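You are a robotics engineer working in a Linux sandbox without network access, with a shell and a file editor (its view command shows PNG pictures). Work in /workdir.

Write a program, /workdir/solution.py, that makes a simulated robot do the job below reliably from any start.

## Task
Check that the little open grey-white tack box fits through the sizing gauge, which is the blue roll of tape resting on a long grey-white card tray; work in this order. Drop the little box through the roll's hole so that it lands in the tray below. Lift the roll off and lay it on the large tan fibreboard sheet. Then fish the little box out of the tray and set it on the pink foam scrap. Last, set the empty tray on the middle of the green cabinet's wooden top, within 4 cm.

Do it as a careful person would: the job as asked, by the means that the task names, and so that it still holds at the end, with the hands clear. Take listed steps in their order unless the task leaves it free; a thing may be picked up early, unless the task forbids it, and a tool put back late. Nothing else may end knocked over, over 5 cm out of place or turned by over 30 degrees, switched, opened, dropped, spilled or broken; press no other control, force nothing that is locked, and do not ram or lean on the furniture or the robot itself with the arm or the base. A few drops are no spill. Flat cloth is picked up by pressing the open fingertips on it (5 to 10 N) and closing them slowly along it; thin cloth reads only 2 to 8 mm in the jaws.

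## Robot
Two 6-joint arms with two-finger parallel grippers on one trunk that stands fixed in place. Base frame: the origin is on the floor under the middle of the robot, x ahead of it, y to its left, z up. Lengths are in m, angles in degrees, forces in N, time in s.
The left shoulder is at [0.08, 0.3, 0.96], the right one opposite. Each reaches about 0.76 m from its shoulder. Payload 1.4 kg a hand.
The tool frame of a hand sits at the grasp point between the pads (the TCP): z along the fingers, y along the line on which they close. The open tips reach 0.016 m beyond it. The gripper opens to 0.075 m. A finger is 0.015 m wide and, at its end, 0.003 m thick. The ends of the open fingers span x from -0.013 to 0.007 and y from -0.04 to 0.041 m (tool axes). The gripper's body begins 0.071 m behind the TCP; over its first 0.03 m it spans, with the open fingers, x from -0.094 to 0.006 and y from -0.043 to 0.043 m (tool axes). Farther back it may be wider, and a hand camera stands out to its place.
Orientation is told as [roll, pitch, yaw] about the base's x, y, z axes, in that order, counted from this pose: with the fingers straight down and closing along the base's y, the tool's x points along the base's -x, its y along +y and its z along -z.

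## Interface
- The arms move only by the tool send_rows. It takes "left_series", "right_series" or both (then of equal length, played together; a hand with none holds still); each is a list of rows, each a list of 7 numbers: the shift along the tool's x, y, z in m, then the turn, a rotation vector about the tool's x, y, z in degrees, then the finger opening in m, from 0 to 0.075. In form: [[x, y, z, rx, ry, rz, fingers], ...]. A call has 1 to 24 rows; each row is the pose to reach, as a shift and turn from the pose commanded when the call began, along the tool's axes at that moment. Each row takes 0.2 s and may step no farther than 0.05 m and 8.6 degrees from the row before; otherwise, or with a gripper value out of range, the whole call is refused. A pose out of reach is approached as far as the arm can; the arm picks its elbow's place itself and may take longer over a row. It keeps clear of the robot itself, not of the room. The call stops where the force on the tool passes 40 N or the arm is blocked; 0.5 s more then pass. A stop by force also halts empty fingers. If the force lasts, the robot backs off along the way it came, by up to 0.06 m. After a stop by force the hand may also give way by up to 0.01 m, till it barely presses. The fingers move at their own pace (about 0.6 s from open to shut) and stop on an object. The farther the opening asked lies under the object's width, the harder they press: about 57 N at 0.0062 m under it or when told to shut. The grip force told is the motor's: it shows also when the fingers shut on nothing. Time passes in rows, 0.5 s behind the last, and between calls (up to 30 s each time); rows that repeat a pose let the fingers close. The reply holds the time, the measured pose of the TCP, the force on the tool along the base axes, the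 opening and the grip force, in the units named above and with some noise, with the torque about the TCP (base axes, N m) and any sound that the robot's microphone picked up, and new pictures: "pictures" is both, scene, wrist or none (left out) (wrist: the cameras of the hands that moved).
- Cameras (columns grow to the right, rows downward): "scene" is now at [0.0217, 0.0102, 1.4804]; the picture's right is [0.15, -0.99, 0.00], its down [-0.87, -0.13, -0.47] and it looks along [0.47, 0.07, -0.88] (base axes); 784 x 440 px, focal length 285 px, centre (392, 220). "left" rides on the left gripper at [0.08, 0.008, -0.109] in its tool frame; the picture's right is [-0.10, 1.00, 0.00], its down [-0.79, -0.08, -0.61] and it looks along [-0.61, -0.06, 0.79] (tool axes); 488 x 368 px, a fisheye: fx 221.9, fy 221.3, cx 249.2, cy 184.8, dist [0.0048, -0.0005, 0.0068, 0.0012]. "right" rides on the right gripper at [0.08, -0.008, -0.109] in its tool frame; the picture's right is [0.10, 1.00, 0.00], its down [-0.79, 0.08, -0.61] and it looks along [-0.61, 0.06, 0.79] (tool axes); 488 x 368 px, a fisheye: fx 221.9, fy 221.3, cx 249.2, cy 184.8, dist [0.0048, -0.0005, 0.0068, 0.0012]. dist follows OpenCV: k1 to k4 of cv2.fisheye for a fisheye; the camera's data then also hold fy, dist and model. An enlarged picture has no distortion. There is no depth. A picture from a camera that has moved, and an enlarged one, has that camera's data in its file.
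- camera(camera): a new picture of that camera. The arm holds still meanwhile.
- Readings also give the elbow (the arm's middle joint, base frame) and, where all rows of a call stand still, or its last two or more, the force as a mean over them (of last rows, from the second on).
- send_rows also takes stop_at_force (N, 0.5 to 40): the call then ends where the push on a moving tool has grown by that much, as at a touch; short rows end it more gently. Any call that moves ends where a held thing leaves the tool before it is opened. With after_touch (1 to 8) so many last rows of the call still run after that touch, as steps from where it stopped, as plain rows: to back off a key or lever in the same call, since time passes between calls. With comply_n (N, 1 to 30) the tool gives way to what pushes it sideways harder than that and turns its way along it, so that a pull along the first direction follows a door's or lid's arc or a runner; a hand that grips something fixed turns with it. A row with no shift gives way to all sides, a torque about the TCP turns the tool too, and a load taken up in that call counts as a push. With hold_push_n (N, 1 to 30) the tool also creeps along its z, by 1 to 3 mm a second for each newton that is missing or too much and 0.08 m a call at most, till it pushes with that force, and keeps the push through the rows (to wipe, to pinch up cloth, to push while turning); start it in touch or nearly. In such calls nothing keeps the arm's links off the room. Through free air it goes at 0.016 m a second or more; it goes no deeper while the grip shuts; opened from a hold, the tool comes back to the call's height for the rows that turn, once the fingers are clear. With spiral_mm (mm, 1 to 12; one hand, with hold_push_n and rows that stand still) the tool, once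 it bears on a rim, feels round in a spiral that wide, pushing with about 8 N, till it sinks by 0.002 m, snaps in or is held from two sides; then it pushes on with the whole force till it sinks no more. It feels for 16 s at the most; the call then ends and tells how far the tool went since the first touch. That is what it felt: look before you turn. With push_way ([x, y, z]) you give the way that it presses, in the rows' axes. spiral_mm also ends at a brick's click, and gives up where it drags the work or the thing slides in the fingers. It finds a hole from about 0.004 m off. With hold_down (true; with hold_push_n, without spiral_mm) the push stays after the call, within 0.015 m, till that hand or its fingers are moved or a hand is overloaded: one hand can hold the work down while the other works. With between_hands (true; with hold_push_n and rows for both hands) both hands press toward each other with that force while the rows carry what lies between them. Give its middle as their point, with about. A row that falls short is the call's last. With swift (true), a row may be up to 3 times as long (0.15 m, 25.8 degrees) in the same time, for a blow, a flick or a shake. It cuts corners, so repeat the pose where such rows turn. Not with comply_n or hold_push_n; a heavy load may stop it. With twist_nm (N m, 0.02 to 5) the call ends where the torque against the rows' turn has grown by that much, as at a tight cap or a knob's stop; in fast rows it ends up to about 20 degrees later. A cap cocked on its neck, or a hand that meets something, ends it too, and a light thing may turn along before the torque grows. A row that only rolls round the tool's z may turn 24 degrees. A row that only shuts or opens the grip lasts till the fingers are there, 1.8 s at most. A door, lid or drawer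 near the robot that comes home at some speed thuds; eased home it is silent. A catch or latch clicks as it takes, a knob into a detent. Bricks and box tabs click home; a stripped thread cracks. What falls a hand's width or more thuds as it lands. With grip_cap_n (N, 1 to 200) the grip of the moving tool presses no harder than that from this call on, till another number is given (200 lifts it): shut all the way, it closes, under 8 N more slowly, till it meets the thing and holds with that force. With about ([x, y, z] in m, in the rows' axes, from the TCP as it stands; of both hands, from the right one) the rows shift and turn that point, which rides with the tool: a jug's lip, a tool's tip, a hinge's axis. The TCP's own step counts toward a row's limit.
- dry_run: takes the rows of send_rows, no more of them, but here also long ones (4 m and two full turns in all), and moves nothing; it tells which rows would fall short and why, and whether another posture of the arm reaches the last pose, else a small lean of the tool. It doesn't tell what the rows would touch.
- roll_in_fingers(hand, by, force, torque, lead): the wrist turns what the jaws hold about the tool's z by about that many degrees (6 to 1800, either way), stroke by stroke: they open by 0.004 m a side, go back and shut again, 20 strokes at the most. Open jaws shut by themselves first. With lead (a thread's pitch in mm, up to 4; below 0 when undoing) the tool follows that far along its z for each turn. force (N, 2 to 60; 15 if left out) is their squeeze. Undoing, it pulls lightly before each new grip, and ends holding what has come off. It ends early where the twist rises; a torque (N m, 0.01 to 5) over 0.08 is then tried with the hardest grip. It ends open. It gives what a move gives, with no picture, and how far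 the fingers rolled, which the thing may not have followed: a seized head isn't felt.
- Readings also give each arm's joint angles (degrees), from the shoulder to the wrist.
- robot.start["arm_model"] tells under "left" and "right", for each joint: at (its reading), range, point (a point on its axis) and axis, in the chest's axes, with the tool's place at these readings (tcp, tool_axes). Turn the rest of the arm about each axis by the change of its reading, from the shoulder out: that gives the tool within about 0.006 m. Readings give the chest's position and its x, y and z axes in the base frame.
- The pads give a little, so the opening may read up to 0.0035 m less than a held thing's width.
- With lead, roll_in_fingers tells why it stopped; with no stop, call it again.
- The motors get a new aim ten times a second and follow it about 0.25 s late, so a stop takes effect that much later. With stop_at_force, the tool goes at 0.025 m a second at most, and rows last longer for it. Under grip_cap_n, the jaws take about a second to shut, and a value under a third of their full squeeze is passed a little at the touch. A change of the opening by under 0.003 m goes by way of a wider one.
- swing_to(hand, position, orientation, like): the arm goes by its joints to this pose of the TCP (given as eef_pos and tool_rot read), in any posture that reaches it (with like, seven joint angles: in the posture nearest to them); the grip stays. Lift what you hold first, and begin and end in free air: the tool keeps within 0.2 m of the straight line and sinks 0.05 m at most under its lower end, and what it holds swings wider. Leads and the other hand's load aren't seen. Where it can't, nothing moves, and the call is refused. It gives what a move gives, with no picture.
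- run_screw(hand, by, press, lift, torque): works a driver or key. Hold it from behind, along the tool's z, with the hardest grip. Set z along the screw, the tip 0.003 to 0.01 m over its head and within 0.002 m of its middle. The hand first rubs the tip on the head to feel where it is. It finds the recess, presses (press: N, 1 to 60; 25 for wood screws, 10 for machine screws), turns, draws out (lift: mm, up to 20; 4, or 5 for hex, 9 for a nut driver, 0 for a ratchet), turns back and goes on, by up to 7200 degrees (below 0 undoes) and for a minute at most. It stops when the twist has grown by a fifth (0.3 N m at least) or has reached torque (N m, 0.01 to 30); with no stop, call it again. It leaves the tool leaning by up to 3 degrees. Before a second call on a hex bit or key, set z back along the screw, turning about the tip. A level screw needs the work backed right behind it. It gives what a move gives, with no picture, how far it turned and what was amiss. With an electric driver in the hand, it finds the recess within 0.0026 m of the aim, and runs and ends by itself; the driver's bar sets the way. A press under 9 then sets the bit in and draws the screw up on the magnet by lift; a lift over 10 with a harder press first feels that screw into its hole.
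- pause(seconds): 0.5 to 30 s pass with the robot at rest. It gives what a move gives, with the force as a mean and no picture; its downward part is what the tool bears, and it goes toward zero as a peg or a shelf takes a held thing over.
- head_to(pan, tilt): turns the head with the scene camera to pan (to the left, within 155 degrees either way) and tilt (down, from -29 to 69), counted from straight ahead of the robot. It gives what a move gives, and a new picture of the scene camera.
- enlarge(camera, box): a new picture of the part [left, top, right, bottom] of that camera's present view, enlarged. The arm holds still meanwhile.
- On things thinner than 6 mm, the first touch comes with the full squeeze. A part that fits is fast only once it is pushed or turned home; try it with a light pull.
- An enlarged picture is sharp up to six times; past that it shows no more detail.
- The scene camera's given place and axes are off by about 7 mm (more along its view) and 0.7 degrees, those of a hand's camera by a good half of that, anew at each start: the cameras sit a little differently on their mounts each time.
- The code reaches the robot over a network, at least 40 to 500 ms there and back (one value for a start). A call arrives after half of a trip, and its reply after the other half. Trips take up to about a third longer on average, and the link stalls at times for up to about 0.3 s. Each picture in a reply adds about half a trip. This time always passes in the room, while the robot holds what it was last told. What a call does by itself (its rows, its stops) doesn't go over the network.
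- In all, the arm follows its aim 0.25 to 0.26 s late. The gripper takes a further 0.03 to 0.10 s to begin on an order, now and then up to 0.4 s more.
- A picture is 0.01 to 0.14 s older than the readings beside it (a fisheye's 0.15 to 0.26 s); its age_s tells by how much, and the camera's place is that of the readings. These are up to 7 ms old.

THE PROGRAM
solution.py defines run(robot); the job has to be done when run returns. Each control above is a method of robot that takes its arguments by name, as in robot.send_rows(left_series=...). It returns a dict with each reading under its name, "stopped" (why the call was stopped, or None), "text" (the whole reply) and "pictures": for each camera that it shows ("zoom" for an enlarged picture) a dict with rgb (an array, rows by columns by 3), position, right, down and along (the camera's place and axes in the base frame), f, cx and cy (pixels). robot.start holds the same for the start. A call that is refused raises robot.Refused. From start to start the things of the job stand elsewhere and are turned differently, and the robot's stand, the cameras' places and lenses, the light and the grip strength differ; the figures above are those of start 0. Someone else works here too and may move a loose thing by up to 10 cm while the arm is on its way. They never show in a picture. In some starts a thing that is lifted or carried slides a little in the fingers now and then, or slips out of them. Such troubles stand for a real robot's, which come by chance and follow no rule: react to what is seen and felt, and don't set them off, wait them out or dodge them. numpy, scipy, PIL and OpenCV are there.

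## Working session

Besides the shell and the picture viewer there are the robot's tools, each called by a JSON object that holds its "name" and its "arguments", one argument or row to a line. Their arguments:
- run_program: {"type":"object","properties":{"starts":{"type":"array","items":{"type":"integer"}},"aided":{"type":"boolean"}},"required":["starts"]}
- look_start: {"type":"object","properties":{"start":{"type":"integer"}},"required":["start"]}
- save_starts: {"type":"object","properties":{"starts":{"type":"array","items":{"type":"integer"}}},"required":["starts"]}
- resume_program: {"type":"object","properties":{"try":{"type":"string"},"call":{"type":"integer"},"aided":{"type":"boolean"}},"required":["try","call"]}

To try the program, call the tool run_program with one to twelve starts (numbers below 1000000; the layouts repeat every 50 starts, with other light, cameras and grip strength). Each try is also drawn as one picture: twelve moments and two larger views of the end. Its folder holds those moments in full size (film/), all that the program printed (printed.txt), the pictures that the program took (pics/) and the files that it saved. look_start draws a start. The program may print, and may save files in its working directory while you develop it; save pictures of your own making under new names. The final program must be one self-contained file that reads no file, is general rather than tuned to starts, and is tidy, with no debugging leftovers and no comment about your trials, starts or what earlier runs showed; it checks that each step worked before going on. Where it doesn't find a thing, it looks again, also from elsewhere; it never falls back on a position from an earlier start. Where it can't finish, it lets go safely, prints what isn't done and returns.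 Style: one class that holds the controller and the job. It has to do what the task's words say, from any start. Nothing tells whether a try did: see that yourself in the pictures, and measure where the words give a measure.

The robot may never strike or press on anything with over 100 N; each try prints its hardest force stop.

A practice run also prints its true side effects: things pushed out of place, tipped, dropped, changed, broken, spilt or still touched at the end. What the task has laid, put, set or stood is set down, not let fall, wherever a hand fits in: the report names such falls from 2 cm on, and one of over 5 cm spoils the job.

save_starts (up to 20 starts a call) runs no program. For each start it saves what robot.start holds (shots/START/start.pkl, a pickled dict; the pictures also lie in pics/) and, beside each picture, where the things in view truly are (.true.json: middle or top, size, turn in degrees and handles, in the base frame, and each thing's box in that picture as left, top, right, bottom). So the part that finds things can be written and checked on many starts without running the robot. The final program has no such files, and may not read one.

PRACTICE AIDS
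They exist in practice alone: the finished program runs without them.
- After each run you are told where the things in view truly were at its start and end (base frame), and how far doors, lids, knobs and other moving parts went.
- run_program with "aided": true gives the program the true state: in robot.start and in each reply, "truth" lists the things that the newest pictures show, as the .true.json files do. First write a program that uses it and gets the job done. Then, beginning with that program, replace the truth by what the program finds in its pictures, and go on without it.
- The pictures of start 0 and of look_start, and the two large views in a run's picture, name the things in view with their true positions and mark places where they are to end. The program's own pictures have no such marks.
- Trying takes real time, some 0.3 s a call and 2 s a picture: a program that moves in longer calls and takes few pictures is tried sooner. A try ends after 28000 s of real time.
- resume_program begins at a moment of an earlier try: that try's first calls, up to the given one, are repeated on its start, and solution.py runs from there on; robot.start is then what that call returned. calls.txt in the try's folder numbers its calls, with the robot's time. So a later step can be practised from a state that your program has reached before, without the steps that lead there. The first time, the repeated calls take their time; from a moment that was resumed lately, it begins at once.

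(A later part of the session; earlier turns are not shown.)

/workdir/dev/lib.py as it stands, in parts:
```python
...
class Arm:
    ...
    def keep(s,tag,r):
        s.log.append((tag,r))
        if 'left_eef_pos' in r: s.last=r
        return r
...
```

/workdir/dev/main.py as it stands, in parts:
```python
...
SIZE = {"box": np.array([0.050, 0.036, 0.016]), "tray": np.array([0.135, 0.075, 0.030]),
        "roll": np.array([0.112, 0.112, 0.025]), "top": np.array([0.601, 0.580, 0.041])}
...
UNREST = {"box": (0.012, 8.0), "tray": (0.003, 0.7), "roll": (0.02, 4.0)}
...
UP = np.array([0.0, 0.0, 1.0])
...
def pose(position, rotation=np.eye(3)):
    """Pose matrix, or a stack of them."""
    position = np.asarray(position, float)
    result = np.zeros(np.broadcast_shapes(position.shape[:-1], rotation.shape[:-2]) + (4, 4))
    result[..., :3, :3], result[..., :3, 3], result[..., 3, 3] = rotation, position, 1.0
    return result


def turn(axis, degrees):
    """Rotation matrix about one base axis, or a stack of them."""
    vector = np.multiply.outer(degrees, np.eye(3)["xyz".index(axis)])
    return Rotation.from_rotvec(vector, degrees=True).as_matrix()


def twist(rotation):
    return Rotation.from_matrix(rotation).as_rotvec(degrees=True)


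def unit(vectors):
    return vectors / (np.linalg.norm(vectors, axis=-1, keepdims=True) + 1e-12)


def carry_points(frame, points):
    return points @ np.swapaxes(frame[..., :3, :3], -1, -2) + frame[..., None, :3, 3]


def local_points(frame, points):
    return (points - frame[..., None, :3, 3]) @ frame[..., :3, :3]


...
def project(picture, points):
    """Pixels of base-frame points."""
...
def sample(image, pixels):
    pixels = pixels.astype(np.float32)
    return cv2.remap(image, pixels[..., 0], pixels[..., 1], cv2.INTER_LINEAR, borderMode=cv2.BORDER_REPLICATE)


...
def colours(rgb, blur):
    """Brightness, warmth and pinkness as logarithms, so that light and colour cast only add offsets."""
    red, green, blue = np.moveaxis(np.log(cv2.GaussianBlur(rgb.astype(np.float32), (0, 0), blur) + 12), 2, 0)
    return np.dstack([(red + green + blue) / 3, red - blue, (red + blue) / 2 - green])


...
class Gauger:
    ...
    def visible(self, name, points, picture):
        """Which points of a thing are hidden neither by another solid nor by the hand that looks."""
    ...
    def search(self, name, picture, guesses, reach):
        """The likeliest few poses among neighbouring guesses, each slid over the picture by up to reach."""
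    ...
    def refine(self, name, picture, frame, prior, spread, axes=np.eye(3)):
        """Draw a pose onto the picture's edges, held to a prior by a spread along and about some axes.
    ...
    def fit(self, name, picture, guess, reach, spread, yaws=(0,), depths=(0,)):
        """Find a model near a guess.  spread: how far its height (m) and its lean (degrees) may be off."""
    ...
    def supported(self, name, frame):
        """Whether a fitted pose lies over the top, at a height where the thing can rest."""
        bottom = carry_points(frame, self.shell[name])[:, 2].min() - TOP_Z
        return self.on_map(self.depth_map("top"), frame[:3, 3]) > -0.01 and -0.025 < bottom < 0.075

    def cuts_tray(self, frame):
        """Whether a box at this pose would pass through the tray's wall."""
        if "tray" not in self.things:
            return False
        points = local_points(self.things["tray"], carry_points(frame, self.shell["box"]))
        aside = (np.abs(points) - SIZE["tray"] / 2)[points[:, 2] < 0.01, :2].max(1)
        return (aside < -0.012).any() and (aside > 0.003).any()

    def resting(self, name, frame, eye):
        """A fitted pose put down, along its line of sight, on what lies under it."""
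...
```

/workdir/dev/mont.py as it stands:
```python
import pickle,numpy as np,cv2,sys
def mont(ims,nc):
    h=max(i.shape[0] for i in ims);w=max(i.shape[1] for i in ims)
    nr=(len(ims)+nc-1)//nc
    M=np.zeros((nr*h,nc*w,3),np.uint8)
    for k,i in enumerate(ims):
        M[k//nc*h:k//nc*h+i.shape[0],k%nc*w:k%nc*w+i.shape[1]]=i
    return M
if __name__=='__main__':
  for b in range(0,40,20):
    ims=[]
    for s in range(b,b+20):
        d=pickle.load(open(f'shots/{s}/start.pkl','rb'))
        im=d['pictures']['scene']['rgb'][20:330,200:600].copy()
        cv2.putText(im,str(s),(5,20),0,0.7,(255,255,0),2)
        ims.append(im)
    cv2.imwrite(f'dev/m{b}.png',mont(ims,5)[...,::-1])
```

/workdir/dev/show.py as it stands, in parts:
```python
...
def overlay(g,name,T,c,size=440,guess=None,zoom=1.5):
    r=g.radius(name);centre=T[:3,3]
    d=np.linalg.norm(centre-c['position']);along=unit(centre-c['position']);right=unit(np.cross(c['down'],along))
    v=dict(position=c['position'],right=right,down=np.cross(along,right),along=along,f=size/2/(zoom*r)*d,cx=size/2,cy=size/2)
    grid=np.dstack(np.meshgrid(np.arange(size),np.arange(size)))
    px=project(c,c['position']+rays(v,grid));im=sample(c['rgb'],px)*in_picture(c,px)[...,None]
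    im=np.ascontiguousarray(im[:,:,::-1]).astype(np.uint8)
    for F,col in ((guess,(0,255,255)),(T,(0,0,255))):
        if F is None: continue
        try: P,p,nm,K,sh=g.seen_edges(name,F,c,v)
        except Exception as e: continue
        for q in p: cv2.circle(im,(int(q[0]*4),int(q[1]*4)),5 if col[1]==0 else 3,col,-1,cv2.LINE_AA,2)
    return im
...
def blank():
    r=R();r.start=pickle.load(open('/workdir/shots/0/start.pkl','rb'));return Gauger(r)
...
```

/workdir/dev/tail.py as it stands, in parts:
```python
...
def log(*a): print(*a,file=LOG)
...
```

View /workdir/dev/a.png

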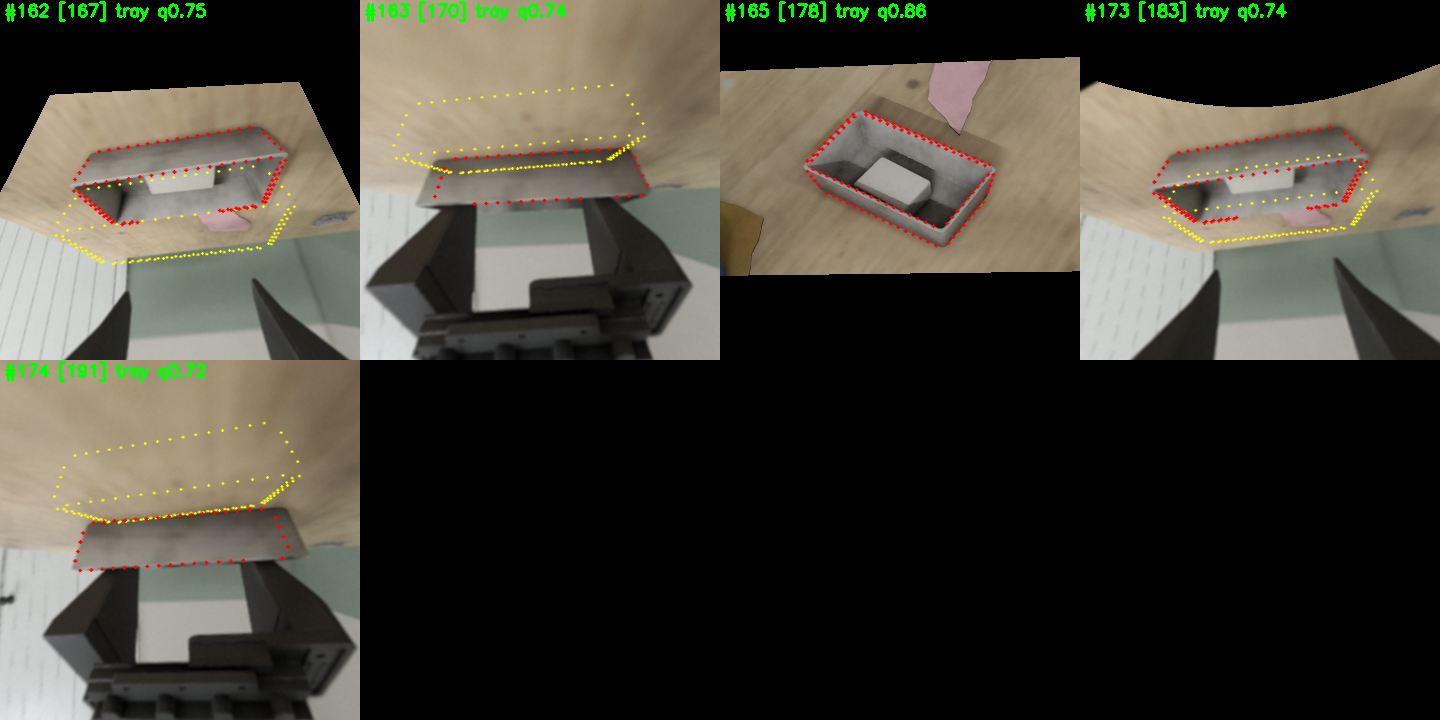

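```bash
cd /workdir; cat > dev/t21.py <<'E'
import re,glob,numpy as np
rows=[]
for f in sorted(glob.glob('runs/01[0-8]_*/log.txt')):
    for l in open(f):
        m=re.search(r'look (\w+) True q([\d.]+).*?\[([^\]]*)\] \[([^\]]*)\] bias \[([^\]]*)\] \[([^\]]*)\]',l)
        if m:
            v=[np.array(m.group(i).split(),float) for i in (3,4,5,6)]
            rows.append((f.split('/')[1],l.split()[0],m.group(1),float(m.group(2)),*[np.linalg.norm(x) for x in v],v[2]))
A=np.array([r[3:8] for r in rows]);print(len(A))
for i,n in enumerate('q step rot bias biasrot'.split()): print(n,np.percentile(A[:,i],[1,5,25,50,75,95,99,100]).round(2))
for r in sorted(rows,key=lambda r:-r[6])[:25]: print(r[:4],np.round(r[4:8],1),r[8])
print()
for n in 'box roll tray sheet foam'.split(): print(n,np.percentile([r[3] for r in rows if r[2]==n],[0,2,10,50]))
E
python dev/t21.py
```

```text
1020
q [0.61 0.7  0.78 0.83 0.88 0.93 0.94 0.97]
step [ 0.32  0.57  1.36  3.25  6.57 15.29 24.   45.7 ]
rot [ 0.    0.14  0.36  0.83  1.89  4.45  7.47 13.86]
bias [ 2.42  4.13  7.88 11.11 15.11 22.57 30.91 58.13]
biasrot [ 0.58  0.99  2.19  3.28  4.33  6.71 10.88 22.69]
('018_start217', '[183]', 'box', 0.74) [17.1  2.7 58.1 12.1] [  1.9   5.9 -57.8]
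('016_start110', '[41]', 'box', 0.45) [45.7 13.9 45.7 13.8] [39.3 16.1 16.9]
('018_start217', '[167]', 'box', 0.75) [31.9  4.4 44.1  9.5] [  9.5   7.2 -42.5]
('018_start114', '[142]', 'box', 0.63) [ 8.2  4.5 41.5 22.7] [-38.6  12.4   8.7]
('018_start114', '[126]', 'box', 0.51) [16.3 10.6 38.9 19.2] [-34.7   9.2  15.1]
('018_start114', '[191]', 'box', 0.52) [17.8  8.9 33.9 19.2] [-27.1  20.4  -1.4]
('010_start55', '[16]', 'box', 0.52) [32.3  6.6 32.3  6.7] [ 0.2 25.9 19.3]
('014_start104', '[183]', 'box', 0.89) [ 1.3  0.4 31.7  5.2] [10.  28.3 10.3]
('014_start104', '[207]', 'roll', 0.62) [ 1.5  1.1 31.4  4.4] [-1.6 22.6 21.8]
('014_start104', '[178]', 'box', 0.89) [ 9.1  2.1 31.3  5.1] [ 9.1 27.8 11.2]
('018_start114', '[147]', 'box', 0.55) [12.6  1.6 30.9 22.5] [-27.9   6.4  11.7]
('014_start104', '[201]', 'roll', 0.76) [18.2  1.9 30.8  5.4] [-2.9 22.  21.4]
('015_start110', '[24]', 'box', 0.77) [ 2.8  3.2 30.2  5.4] [28.7 -1.6 -9.3]
('015_start110', '[14]', 'box', 0.82) [29.7  2.7 29.7  2.7] [29.1 -1.2 -5.9]
('018_start114', '[150]', 'box', 0.58) [ 3.7  1.9 29.1 20.8] [-27.4   5.4   8.2]
('011_start67', '[67]', 'roll', 0.84) [ 5.4  1.1 28.9  6.3] [ 23.1  14.  -10.2]
('015_start110', '[21]', 'box', 0.82) [ 8.9  3.4 28.6  6.2] [27.1  0.7 -9.2]
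('010_start54', '[78]', 'sheet', 0.86) [ 6.   1.3 28.6  5.9] [13.3 22.2 12.1]
('018_start114', '[67]', 'box', 0.51) [10.9  4.  28.  10.9] [-20.5   1.9  19. ]
('011_start67', '[63]', 'roll', 0.66) [27.2  5.2 27.2  5.2] [ 19.4  12.9 -14. ]
('012_start82', '[116]', 'box', 0.79) [ 1.2  0.2 26.3  3.9] [17.3 14.2 13.9]
('012_start82', '[109]', 'box', 0.75) [26.   3.8 26.   3.8] [17.6 14.4 12.7]
('010_start54', '[103]', 'tray', 0.8) [ 5.   0.1 26.   5.9] [ 9.1 20.1 13.8]
('011_start69', '[146]', 'tray', 0.73) [ 3.2  0.4 26.   7.3] [  5.9 -18.4  17.4]
('014_start104', '[302]', 'box', 0.79) [15.2  1.3 25.8  5.6] [ 4.8 24.   8.2]

box [0.45   0.5884 0.73   0.85  ]
roll [0.56  0.66  0.741 0.81 ]
tray [0.61  0.668 0.72  0.79 ]
sheet [0.63   0.7064 0.77   0.89  ]
foam [0.56   0.8584 0.894  0.93  ]
```

```bash
cd /workdir/dev; cat > t22.py <<'E'
from show import *
import time
def go(run,a,b,place=None):
    F=[f for f in pickle.load(open(f'../runs/{run}/fits.pkl','rb')) if a<=f['n']<=b and f['name']=='box']
    g=blank();f=max(F,key=lambda f:f['q']);g.things=f['things'];g.outline=f['outline']
    print(run,len(F),'best',f['q'],f['T'][:3,3].round(3))
    ims=[]
    P=f['guess'][:3,3] if place is None else np.array(place)
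    for rest in [np.eye(3),*turn('x',[180,90,60,30]),*turn('y',[90,60,30])]:
        yaws=np.arange(0,180 if abs(rest[2,2])>.99 else 360,10)
        t=time.time();T,q=g.fit('box',f['picture'],pose(P,rest),0.03,UNREST['box'],yaws)
        R=g.resting('box',T,f['picture']['position'])
        print('  ',twist(rest).round(),'q%.2f'%q,T[:3,3].round(3),'z',T[:3,2].round(2),R[:3,3].round(3),g.supported('box',T),g.cuts_tray(R),'%.1fs'%(time.time()-t))
        im=overlay(g,'box',T,f['picture'],220,None,1.8);cv2.putText(im,'q%.2f'%q,(4,16),0,.55,(0,255,0),2);ims.append(im)
    return ims
ims=go('018_start114',42,48)+go('018_start171',42,53)+go('018_start171',83,94)+go('018_start171',133,144)+go('018_start171',176,189)
cv2.imwrite('a.png',mont(ims,8))
E
python t22.py
```

```text
018_start114 1 best 0.6836048 [ 0.52  -0.147  0.89 ]
   [0. 0. 0.] q0.68 [ 0.52  -0.147  0.89 ] z [ 0.04 -0.05  1.  ] [ 0.529 -0.15   0.878] True False 0.2s
   [180.   0.   0.] q0.81 [ 0.521 -0.148  0.889] z [-0.03  0.05 -1.  ] [ 0.53  -0.151  0.878] True False 0.2s
   [90.  0.  0.] q0.51 [ 0.524 -0.151  0.877] z [-0.01 -1.    0.05] [ 0.516 -0.148  0.888] True False 0.3s
   [60.  0.  0.] q0.52 [ 0.523 -0.144  0.877] z [ 0.76 -0.45  0.47] [ 0.513 -0.141  0.89 ] True False 0.3s
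   [30.  0.  0.] q0.58 [ 0.523 -0.148  0.885] z [-0.01 -0.37  0.93] [ 0.524 -0.148  0.884] True False 0.3s
   [ 0. 90.  0.] q0.44 [ 0.523 -0.151  0.881] z [ 0.62 -0.78  0.07] [ 0.512 -0.147  0.895] True False 0.3s
   [ 0. 60.  0.] q0.60 [ 0.521 -0.152  0.875] z [ 0.58 -0.69  0.43] [ 0.503 -0.146  0.898] True False 0.3s
   [ 0. 30.  0.] q0.68 [ 0.516 -0.147  0.889] z [-0.37 -0.07  0.93] [ 0.517 -0.147  0.888] True False 0.3s
018_start171 48 best 0.8108108 [ 0.579 -0.088  0.891]
   [0. 0. 0.] q0.43 [ 0.602 -0.091  0.872] z [ 0.01 -0.04  1.  ] [ 0.596 -0.09   0.878] True False 0.2s
   [180.   0.   0.] q0.50 [ 0.593 -0.087  0.883] z [ 0.04 -0.05 -1.  ] [ 0.597 -0.088  0.878] True False 0.2s
   [90.  0.  0.] q0.46 [ 0.587 -0.089  0.884] z [ 0.27 -0.96 -0.06] [ 0.583 -0.088  0.888] True False 0.3s
   [60.  0.  0.] q0.52 [ 0.611 -0.12   0.879] z [ 0.55 -0.66  0.52] [ 0.596 -0.117  0.894] True True 0.3s
   [30.  0.  0.] q0.39 [ 0.596 -0.098  0.877] z [ 0.48 -0.1   0.87] [ 0.588 -0.096  0.886] True False 0.3s
   [ 0. 90.  0.] q0.81 [ 0.579 -0.088  0.891] z [ 0.51 -0.86  0.01] [ 0.576 -0.087  0.895] True False 0.3s
   [ 0. 60.  0.] q0.59 [ 0.585 -0.089  0.891] z [ 0.85 -0.13  0.52] [ 0.58  -0.088  0.896] True False 0.3s
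   [ 0. 30.  0.] q0.35 [ 0.59  -0.09   0.866] z [ 0.49 -0.12  0.87] [ 0.569 -0.086  0.89 ] True False 0.3s
018_start171 48 best 0.8378378 [ 0.525 -0.059  0.891]
   [0. 0. 0.] q0.37 [ 0.541 -0.061  0.877] z [ 0.06 -0.04  1.  ] [ 0.54  -0.061  0.878] True False 0.3s
   [180.   0.   0.] q0.46 [ 0.54  -0.059  0.876] z [ 0.05  0.14 -0.99] [ 0.535 -0.059  0.883] True False 0.2s
   [90.  0.  0.] q0.52 [ 0.545 -0.065  0.868] z [ 0.53 -0.85 -0.03] [ 0.529 -0.063  0.888] True False 0.3s
   [60.  0.  0.] q0.41 [ 0.537 -0.06   0.877] z [ 0.01 -0.8   0.6 ] [ 0.525 -0.059  0.892] True False 0.3s
   [30.  0.  0.] q0.35 [ 0.556 -0.064  0.866] z [0.09 0.5  0.86] [ 0.538 -0.062  0.888] True False 0.3s
   [ 0. 90.  0.] q0.84 [ 0.525 -0.059  0.891] z [ 0.56 -0.83  0.01] [ 0.521 -0.059  0.895] True False 0.3s
   [ 0. 60.  0.] q0.56 [ 0.532 -0.061  0.879] z [ 0.86 -0.07  0.51] [ 0.518 -0.059  0.896] True False 0.3s
   [ 0. 30.  0.] q0.37 [ 0.536 -0.061  0.875] z [ 0.51 -0.08  0.86] [ 0.523 -0.059  0.89 ] True False 0.3s
018_start171 48 best 0.8243243 [ 0.533 -0.055  0.892]
   [0. 0. 0.] q0.36 [ 0.569 -0.059  0.86 ] z [-0.04 -0.03  1.  ] [ 0.554 -0.057  0.878] True False 0.2s
   [180.   0.   0.] q0.53 [ 0.559 -0.056  0.867] z [ 0.15 -0.25 -0.96] [ 0.545 -0.055  0.883] True False 0.2s
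   [90.  0.  0.] q0.65 [ 0.529 -0.054  0.898] z [ 0.24 -0.96 -0.17] [ 0.53  -0.055  0.897] True False 0.3s
   [60.  0.  0.] q0.39 [ 0.54  -0.056  0.885] z [ 0.01 -0.82  0.57] [ 0.534 -0.055  0.892] True False 0.3s
   [30.  0.  0.] q0.36 [ 0.555 -0.06   0.877] z [0.03 0.55 0.84] [ 0.547 -0.059  0.887] True False 0.3s
   [ 0. 90.  0.] q0.82 [ 0.533 -0.055  0.892] z [ 0.5  -0.87  0.01] [ 0.53  -0.055  0.895] True False 0.3s
   [ 0. 60.  0.] q0.62 [ 0.548 -0.058  0.88 ] z [ 0.86 -0.13  0.5 ] [ 0.535 -0.056  0.896] True False 0.3s
   [ 0. 30.  0.] q0.37 [ 0.551 -0.057  0.858] z [ 0.5  -0.12  0.86] [ 0.525 -0.054  0.891] False False 0.3s
018_start171 48 best 0.8108108 [ 0.535 -0.052  0.891]
   [0. 0. 0.] q0.39 [ 0.568 -0.055  0.862] z [-0.02 -0.03  1.  ] [ 0.554 -0.054  0.878] True False 0.2s
   [180.   0.   0.] q0.47 [ 0.547 -0.051  0.881] z [ 0.03  0.3  -0.95] [ 0.542 -0.051  0.887] True False 0.2s
   [90.  0.  0.] q0.66 [ 0.531 -0.051  0.897] z [ 0.25 -0.95 -0.17] [ 0.531 -0.051  0.897] True False 0.3s
   [60.  0.  0.] q0.38 [ 0.539 -0.052  0.887] z [ 0.02 -0.82  0.58] [ 0.534 -0.052  0.892] True False 0.3s
   [30.  0.  0.] q0.39 [ 0.562 -0.057  0.873] z [0.09 0.54 0.84] [ 0.549 -0.055  0.888] True False 0.3s
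   [ 0. 90.  0.] q0.81 [ 0.535 -0.052  0.891] z [ 0.51 -0.86  0.01] [ 0.531 -0.051  0.895] True False 0.3s
   [ 0. 60.  0.] q0.58 [ 0.55  -0.054  0.876] z [ 0.88 -0.06  0.46] [ 0.533 -0.052  0.896] True False 0.3s
   [ 0. 30.  0.] q0.40 [ 0.562 -0.055  0.855] z [ 0.47 -0.06  0.88] [ 0.534 -0.052  0.889] False False 0.3s
```

View /workdir/dev/a.png

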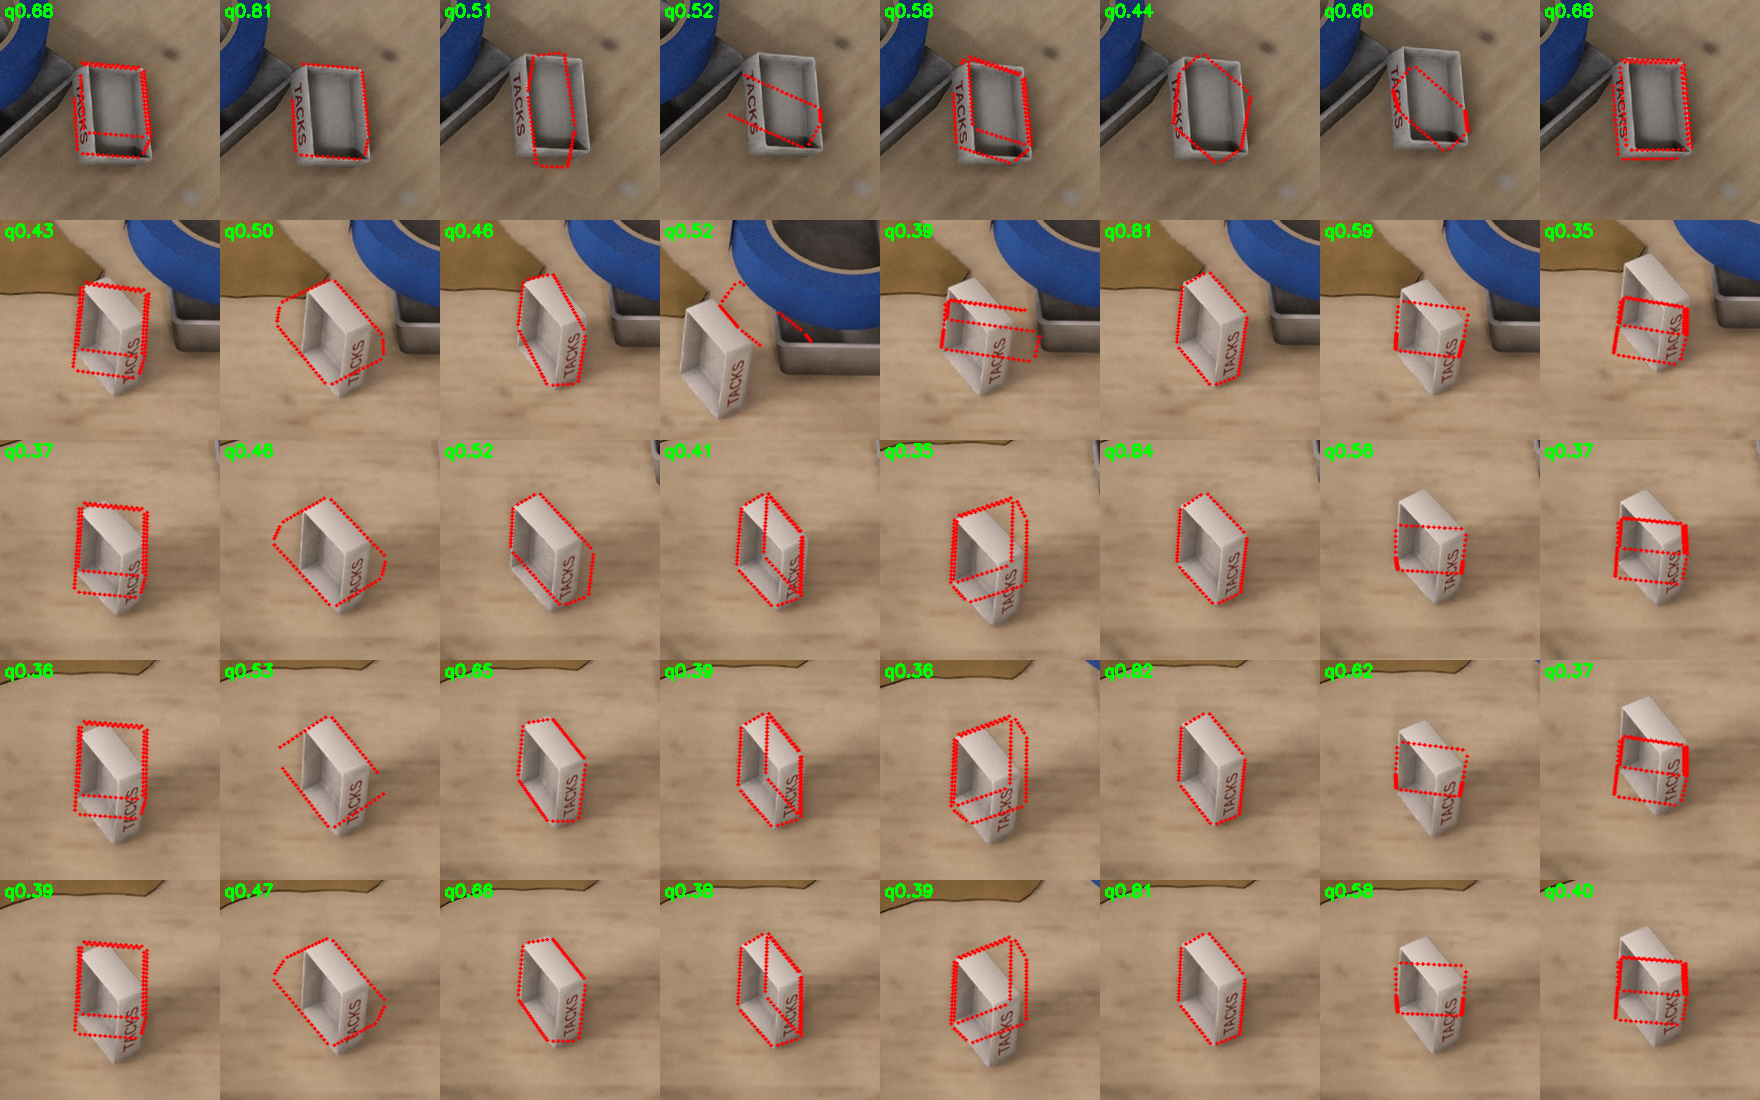

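```bash
cd /workdir/dev; cat > t23.py <<'E'
from show import *
import time,glob,re
def hollow(g,pic,T):
    # brightness spread inside the big face that looks at the camera
    eye=local_points(T,pic['position'][None])[0]
    s=np.sign(eye[2]);h=SIZE['box']/2
    pts=np.array([[x,y,s*h[2]] for x in np.linspace(-1,1,15)*(h[0]-.004) for y in np.linspace(-1,1,11)*(h[1]-.004)])
    W=carry_points(T,pts);keep=g.visible('box',W,pic)
    b=sample(colours(pic['rgb'],1.5),project(pic,W)[None])[0,:,0][keep]
    return unit(eye)[2],keep.mean(),np.subtract(*np.percentile(b,[90,10])) if keep.any() else -1
ims=[]
for run in sorted(glob.glob('../runs/01[4-8]_*')):
    try: F=pickle.load(open(run+'/fits.pkl','rb'))
    except: continue
    log=open(run+'/log.txt').read()
    for m in re.finditer(r'\[(\d+)\] survey \w+ (\d+).*? box\((\S+) (\S+) (\S+) y\S+ t(\d+)\)(?:ERR\[[^\]]*\]t(\d+))?',log):
        n,k=int(m.group(1)),int(m.group(2))
        G=[f for f in F if n-k<=f['n']<=n and f['name']=='box' and 'tool' not in f['picture']]
        if not G: continue
        f=max(G,key=lambda f:f['q']-.2*(f['guess'][2,2]<.9))
        if int(m.group(6))<40 and int(m.group(7) or 0)<40 and np.random.rand()>.12: continue
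        g=blank();g.things=f['things'];g.outline=f['outline'];T=f['T']
        Fl=T@pose([0,0,0],turn('x',180))
        sp=[.003,.003,.003,2,2,2]
        q2=g.refine('box',f['picture'],Fl,Fl,sp)[1]
        print(run[8:],n,'fit t',m.group(6),'true t',m.group(7),'q%.2f flip%.2f'%(f['q'],q2),'facing %.2f vis %.2f spread %.3f'%hollow(g,f['picture'],T))
        if int(m.group(6))>=40 or int(m.group(7) or 0)>=40:
            im=overlay(g,'box',T,f['picture'],180,None,1.5);cv2.putText(im,'%s %d'%(run[-3:],n),(4,16),0,.55,(0,255,0),2);ims.append(im)
cv2.imwrite('a.png',mont(ims[:40],8))
E
python t23.py
```

```text
014_start100 47 fit t 180 true t 90 q0.81 flip0.47 facing -0.79 vis 0.64 spread 1.372
014_start100 82 fit t 90 true t 90 q0.77 flip0.58 facing -0.60 vis 1.00 spread 1.728
014_start100 124 fit t 90 true t 90 q0.73 flip0.46 facing -0.62 vis 0.99 spread 1.889
014_start100 162 fit t 90 true t 90 q0.86 flip0.55 facing -0.48 vis 1.00 spread 0.268
014_start101 12 fit t 0 true t 0 q0.91 flip0.92 facing 0.83 vis 1.00 spread 0.506
014_start101 161 fit t 0 true t 0 q0.70 flip0.58 facing 0.75 vis 1.00 spread 0.508
014_start101 241 fit t 0 true t 0 q0.81 flip0.85 facing 0.67 vis 1.00 spread 0.415
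014_start103 50 fit t 90 true t 90 q0.84 flip0.82 facing -0.53 vis 1.00 spread 0.268
014_start103 274 fit t 90 true t 90 q0.88 flip0.78 facing -0.64 vis 0.73 spread 1.153
014_start103 310 fit t 180 true t 177 q0.89 flip0.53 facing -0.72 vis 1.00 spread 0.065
014_start103 358 fit t 90 true t 90 q0.86 flip0.58 facing -0.46 vis 1.00 spread 0.262
014_start104 49 fit t 90 true t 90 q0.82 flip0.70 facing -0.17 vis 1.00 spread 0.294
014_start104 93 fit t 90 true t 90 q0.85 flip0.74 facing -0.20 vis 1.00 spread 0.337
014_start104 134 fit t 180 true t 180 q0.92 flip0.57 facing -0.84 vis 1.00 spread 0.072
014_start104 175 fit t 90 true t 90 q0.89 flip0.66 facing -0.19 vis 1.00 spread 0.284
014_start104 373 fit t 0 true t 0 q0.87 flip0.85 facing 0.66 vis 1.00 spread 0.359
014_start105 225 fit t 90 true t 90 q0.84 flip0.72 facing -0.40 vis 0.53 spread 1.734
014_start105 267 fit t 90 true t 90 q0.89 flip0.54 facing -0.41 vis 1.00 spread 0.175
014_start105 345 fit t 0 true t 0 q0.91 flip0.86 facing 0.75 vis 1.00 spread 0.398
014_start108 13 fit t 0 true t 0 q0.92 flip0.92 facing 0.87 vis 1.00 spread 0.682
014_start108 156 fit t 0 true t 0 q0.82 flip0.74 facing 0.77 vis 1.00 spread 0.511
014_start110 48 fit t 10 true t 66 q0.73 flip0.63 facing 0.88 vis 0.01 spread 0.007
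014_start110 107 fit t 0 true t 90 q0.47 flip0.54 facing 0.55 vis 1.00 spread 0.298
015_start110 10 fit t 105 true t 66 q0.86 flip0.59 facing -0.78 vis 1.00 spread 0.435
016_start110 9 fit t 59 true t 90 q0.82 flip0.49 facing -0.08 vis 0.98 spread 0.176
016_start110 19 fit t 59 true t 90 q0.83 flip0.55 facing -0.08 vis 0.98 spread 0.180
016_start110 28 fit t 59 true t 90 q0.84 flip0.55 facing -0.08 vis 0.97 spread 0.175
016_start110 38 fit t 61 true t 90 q0.83 flip0.52 facing -0.12 vis 0.68 spread 0.178
016_start110 53 fit t 90 true t 90 q0.84 flip0.82 facing -0.59 vis 0.50 spread 0.203
017_start111 47 fit t 0 true t 0 q0.92 flip0.91 facing 0.86 vis 1.00 spread 0.506
017_start112 43 fit t 0 true t 0 q0.92 flip0.92 facing 0.87 vis 1.00 spread 0.641
018_start115 51 fit t 90 true t 90 q0.85 flip0.79 facing -0.46 vis 1.00 spread 0.357
018_start115 94 fit t 90 true t 90 q0.85 flip0.76 facing -0.41 vis 1.00 spread 0.368
018_start115 104 fit t 90 true t 90 q0.85 flip0.75 facing -0.41 vis 1.00 spread 0.358
018_start115 143 fit t 180 true t 180 q0.88 flip0.49 facing -0.79 vis 1.00 spread 0.054
018_start115 213 fit t 180 true t 180 q0.85 flip0.48 facing -0.79 vis 1.00 spread 0.046
018_start115 254 fit t 90 true t 90 q0.88 flip0.62 facing -0.04 vis 1.00 spread 0.152
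018_start116 312 fit t 0 true t 0 q0.84 flip0.82 facing 0.66 vis 1.00 spread 0.537
018_start156 268 fit t 90 true t 0 q0.76 flip0.39 facing -0.49 vis 0.90 spread 0.161
018_start159 97 fit t 180 true t 0 q0.81 flip0.78 facing 0.77 vis 0.53 spread 0.401
018_start159 137 fit t 0 true t 0 q0.81 flip0.78 facing 0.69 vis 1.00 spread 0.297
018_start171 53 fit t 90 true t 90 q0.81 flip0.77 facing -0.42 vis 1.00 spread 0.474
018_start171 94 fit t 90 true t 90 q0.84 flip0.78 facing -0.41 vis 1.00 spread 0.512
018_start171 144 fit t 90 true t 90 q0.82 flip0.80 facing -0.37 vis 1.00 spread 0.487
018_start171 189 fit t 90 true t 90 q0.81 flip0.77 facing -0.37 vis 1.00 spread 0.493
018_start171 228 fit t 90 true t 90 q0.82 flip0.78 facing -0.37 vis 1.00 spread 0.486
018_start171 265 fit t 90 true t 90 q0.84 flip0.79 facing -0.37 vis 1.00 spread 0.501
018_start171 306 fit t 90 true t 90 q0.82 flip0.78 facing -0.37 vis 1.00 spread 0.491
018_start171 353 fit t 90 true t 90 q0.83 flip0.66 facing -0.28 vis 1.00 spread 0.397
018_start171 394 fit t 90 true t 90 q0.84 flip0.80 facing -0.39 vis 1.00 spread 0.477
018_start171 433 fit t 90 true t 90 q0.84 flip0.79 facing -0.38 vis 1.00 spread 0.487
018_start175 50 fit t 90 true t 90 q0.82 flip0.63 facing -0.72 vis 0.60 spread 1.080
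018_start175 143 fit t 90 true t 90 q0.87 flip0.52 facing -0.75 vis 0.87 spread 0.496
018_start175 159 fit t 90 true t 90 q0.87 flip0.50 facing -0.75 vis 0.87 spread 0.499
018_start175 169 fit t 90 true t 90 q0.89 flip0.53 facing -0.75 vis 0.87 spread 0.499
018_start175 211 fit t 90 true t 90 q0.89 flip0.52 facing -0.75 vis 0.93 spread 0.675
018_start175 254 fit t 90 true t 90 q0.91 flip0.69 facing -0.02 vis 1.00 spread 0.185
018_start175 298 fit t 90 true t 90 q0.86 flip0.81 facing -0.32 vis 1.00 spread 0.386
018_start175 339 fit t 90 true t 90 q0.86 flip0.82 facing -0.49 vis 1.00 spread 0.503
018_start175 376 fit t 90 true t 90 q0.88 flip0.79 facing -0.31 vis 1.00 spread 0.386
018_start175 413 fit t 90 true t 90 q0.88 flip0.81 facing -0.41 vis 1.00 spread 0.454
018_start175 454 fit t 90 true t 90 q0.89 flip0.67 facing -0.10 vis 1.00 spread 0.221
018_start175 504 fit t 180 true t 180 q0.86 flip0.48 facing -0.66 vis 1.00 spread 0.048
018_start179 49 fit t 90 true t 90 q0.82 flip0.78 facing -0.43 vis 1.00 spread 0.545
018_start179 108 fit t 90 true t 90 q0.78 flip0.70 facing -0.11 vis 1.00 spread 0.414
018_start179 128 fit t 90 true t 90 q0.80 flip0.67 facing -0.11 vis 1.00 spread 0.390
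018_start179 147 fit t 90 true t 90 q0.80 flip0.66 facing -0.11 vis 1.00 spread 0.386
018_start179 196 fit t 0 true t 0 q0.90 flip0.80 facing 0.76 vis 0.47 spread 0.860
018_start188 52 fit t 0 true t 0 q0.95 flip0.91 facing 0.81 vis 1.00 spread 0.791
018_start188 211 fit t 180 true t 178 q0.89 flip0.36 facing -0.65 vis 1.00 spread 0.070
018_start217 55 fit t 180 true t 180 q0.82 flip0.45 facing -0.73 vis 0.45 spread 0.212
018_start217 70 fit t 180 true t 180 q0.82 flip0.48 facing -0.74 vis 0.42 spread 0.212
018_start217 110 fit t 180 true t 180 q0.88 flip0.40 facing -0.73 vis 0.73 spread 0.478
018_start217 163 fit t 180 true t 180 q0.84 flip0.36 facing -0.73 vis 1.00 spread 0.052
018_start217 179 fit t 180 true t 180 q0.87 flip0.35 facing -0.73 vis 1.00 spread 0.059
018_start217 201 fit t 180 true t 180 q0.88 flip0.35 facing -0.73 vis 1.00 spread 0.077
```

View /workdir/dev/a.png

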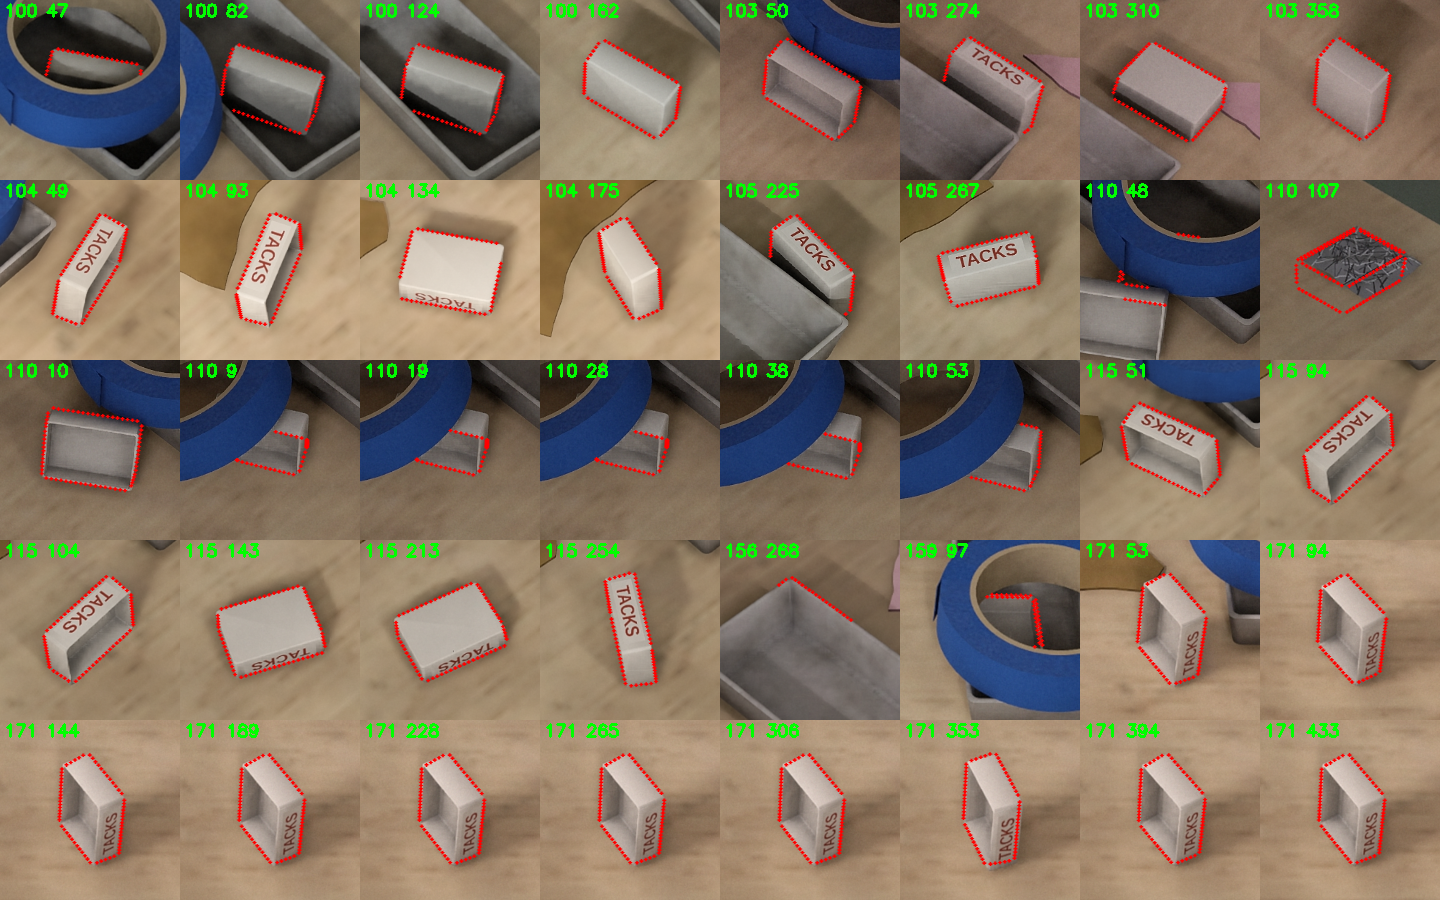

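```bash
cd /workdir/dev; cat > t24.py <<'E'
from show import *
F=[f for f in pickle.load(open(f'../runs/018_start114/fits.pkl','rb')) if 42<=f['n']<=48 and f['name']=='box']
g=blank();f=F[0];g.things=f['things'];g.outline=f['outline'];ims=[]
for sp in ((0.012,8),(0.012,25),(0.012,60)):
  for rest in [np.eye(3),*turn('x',[30,-30]),*turn('y',[30,45,15])]:
    T,q=g.fit('box',f['picture'],pose(f['guess'][:3,3]+UP*.01*(rest[2,2]<.99),rest),0.03,sp,np.arange(0,360,10))
    print(sp,twist(rest).round(),'q%.2f'%q,T[:3,3].round(3),T[:3,2].round(2))
    im=overlay(g,'box',T,f['picture'],260,None,1.5);cv2.putText(im,'q%.2f'%q,(4,16),0,.55,(0,255,0),2);ims.append(im)
cv2.imwrite('a.png',mont(ims,6))
E
python t24.py
```

```text
(0.012, 8) [0. 0. 0.] q0.68 [ 0.52  -0.147  0.89 ] [ 0.04 -0.05  1.  ]
(0.012, 8) [30.  0.  0.] q0.64 [ 0.519 -0.147  0.889] [ 0.02 -0.38  0.92]
(0.012, 8) [-30.   0.   0.] q0.64 [ 0.519 -0.147  0.889] [ 0.02 -0.38  0.92]
(0.012, 8) [ 0. 30.  0.] q0.67 [ 0.516 -0.147  0.89 ] [-0.37 -0.07  0.92]
(0.012, 8) [ 0. 45.  0.] q0.59 [ 0.515 -0.146  0.894] [-0.69 -0.08  0.72]
(0.012, 8) [ 0. 15.  0.] q0.69 [ 0.516 -0.147  0.89 ] [-0.36 -0.07  0.93]
(0.012, 25) [0. 0. 0.] q0.69 [ 0.52  -0.147  0.889] [ 0.04 -0.05  1.  ]
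(0.012, 25) [30.  0.  0.] q0.65 [ 0.519 -0.147  0.889] [ 0.02 -0.38  0.92]
(0.012, 25) [-30.   0.   0.] q0.65 [ 0.519 -0.147  0.889] [ 0.02 -0.38  0.92]
(0.012, 25) [ 0. 30.  0.] q0.68 [ 0.516 -0.147  0.89 ] [-0.37 -0.07  0.93]
(0.012, 25) [ 0. 45.  0.] q0.58 [ 0.511 -0.144  0.9  ] [-0.7  -0.02  0.71]
(0.012, 25) [ 0. 15.  0.] q0.68 [ 0.516 -0.147  0.89 ] [-0.37 -0.07  0.93]
(0.012, 60) [0. 0. 0.] q0.69 [ 0.52  -0.147  0.889] [ 0.04 -0.05  1.  ]
(0.012, 60) [30.  0.  0.] q0.65 [ 0.519 -0.147  0.889] [ 0.02 -0.38  0.92]
(0.012, 60) [-30.   0.   0.] q0.65 [ 0.519 -0.147  0.889] [ 0.02 -0.38  0.92]
(0.012, 60) [ 0. 30.  0.] q0.68 [ 0.516 -0.147  0.89 ] [-0.37 -0.07  0.93]
(0.012, 60) [ 0. 45.  0.] q0.60 [ 0.51  -0.144  0.9  ] [-0.6  -0.01  0.8 ]
(0.012, 60) [ 0. 15.  0.] q0.68 [ 0.516 -0.147  0.89 ] [-0.37 -0.07  0.93]
```

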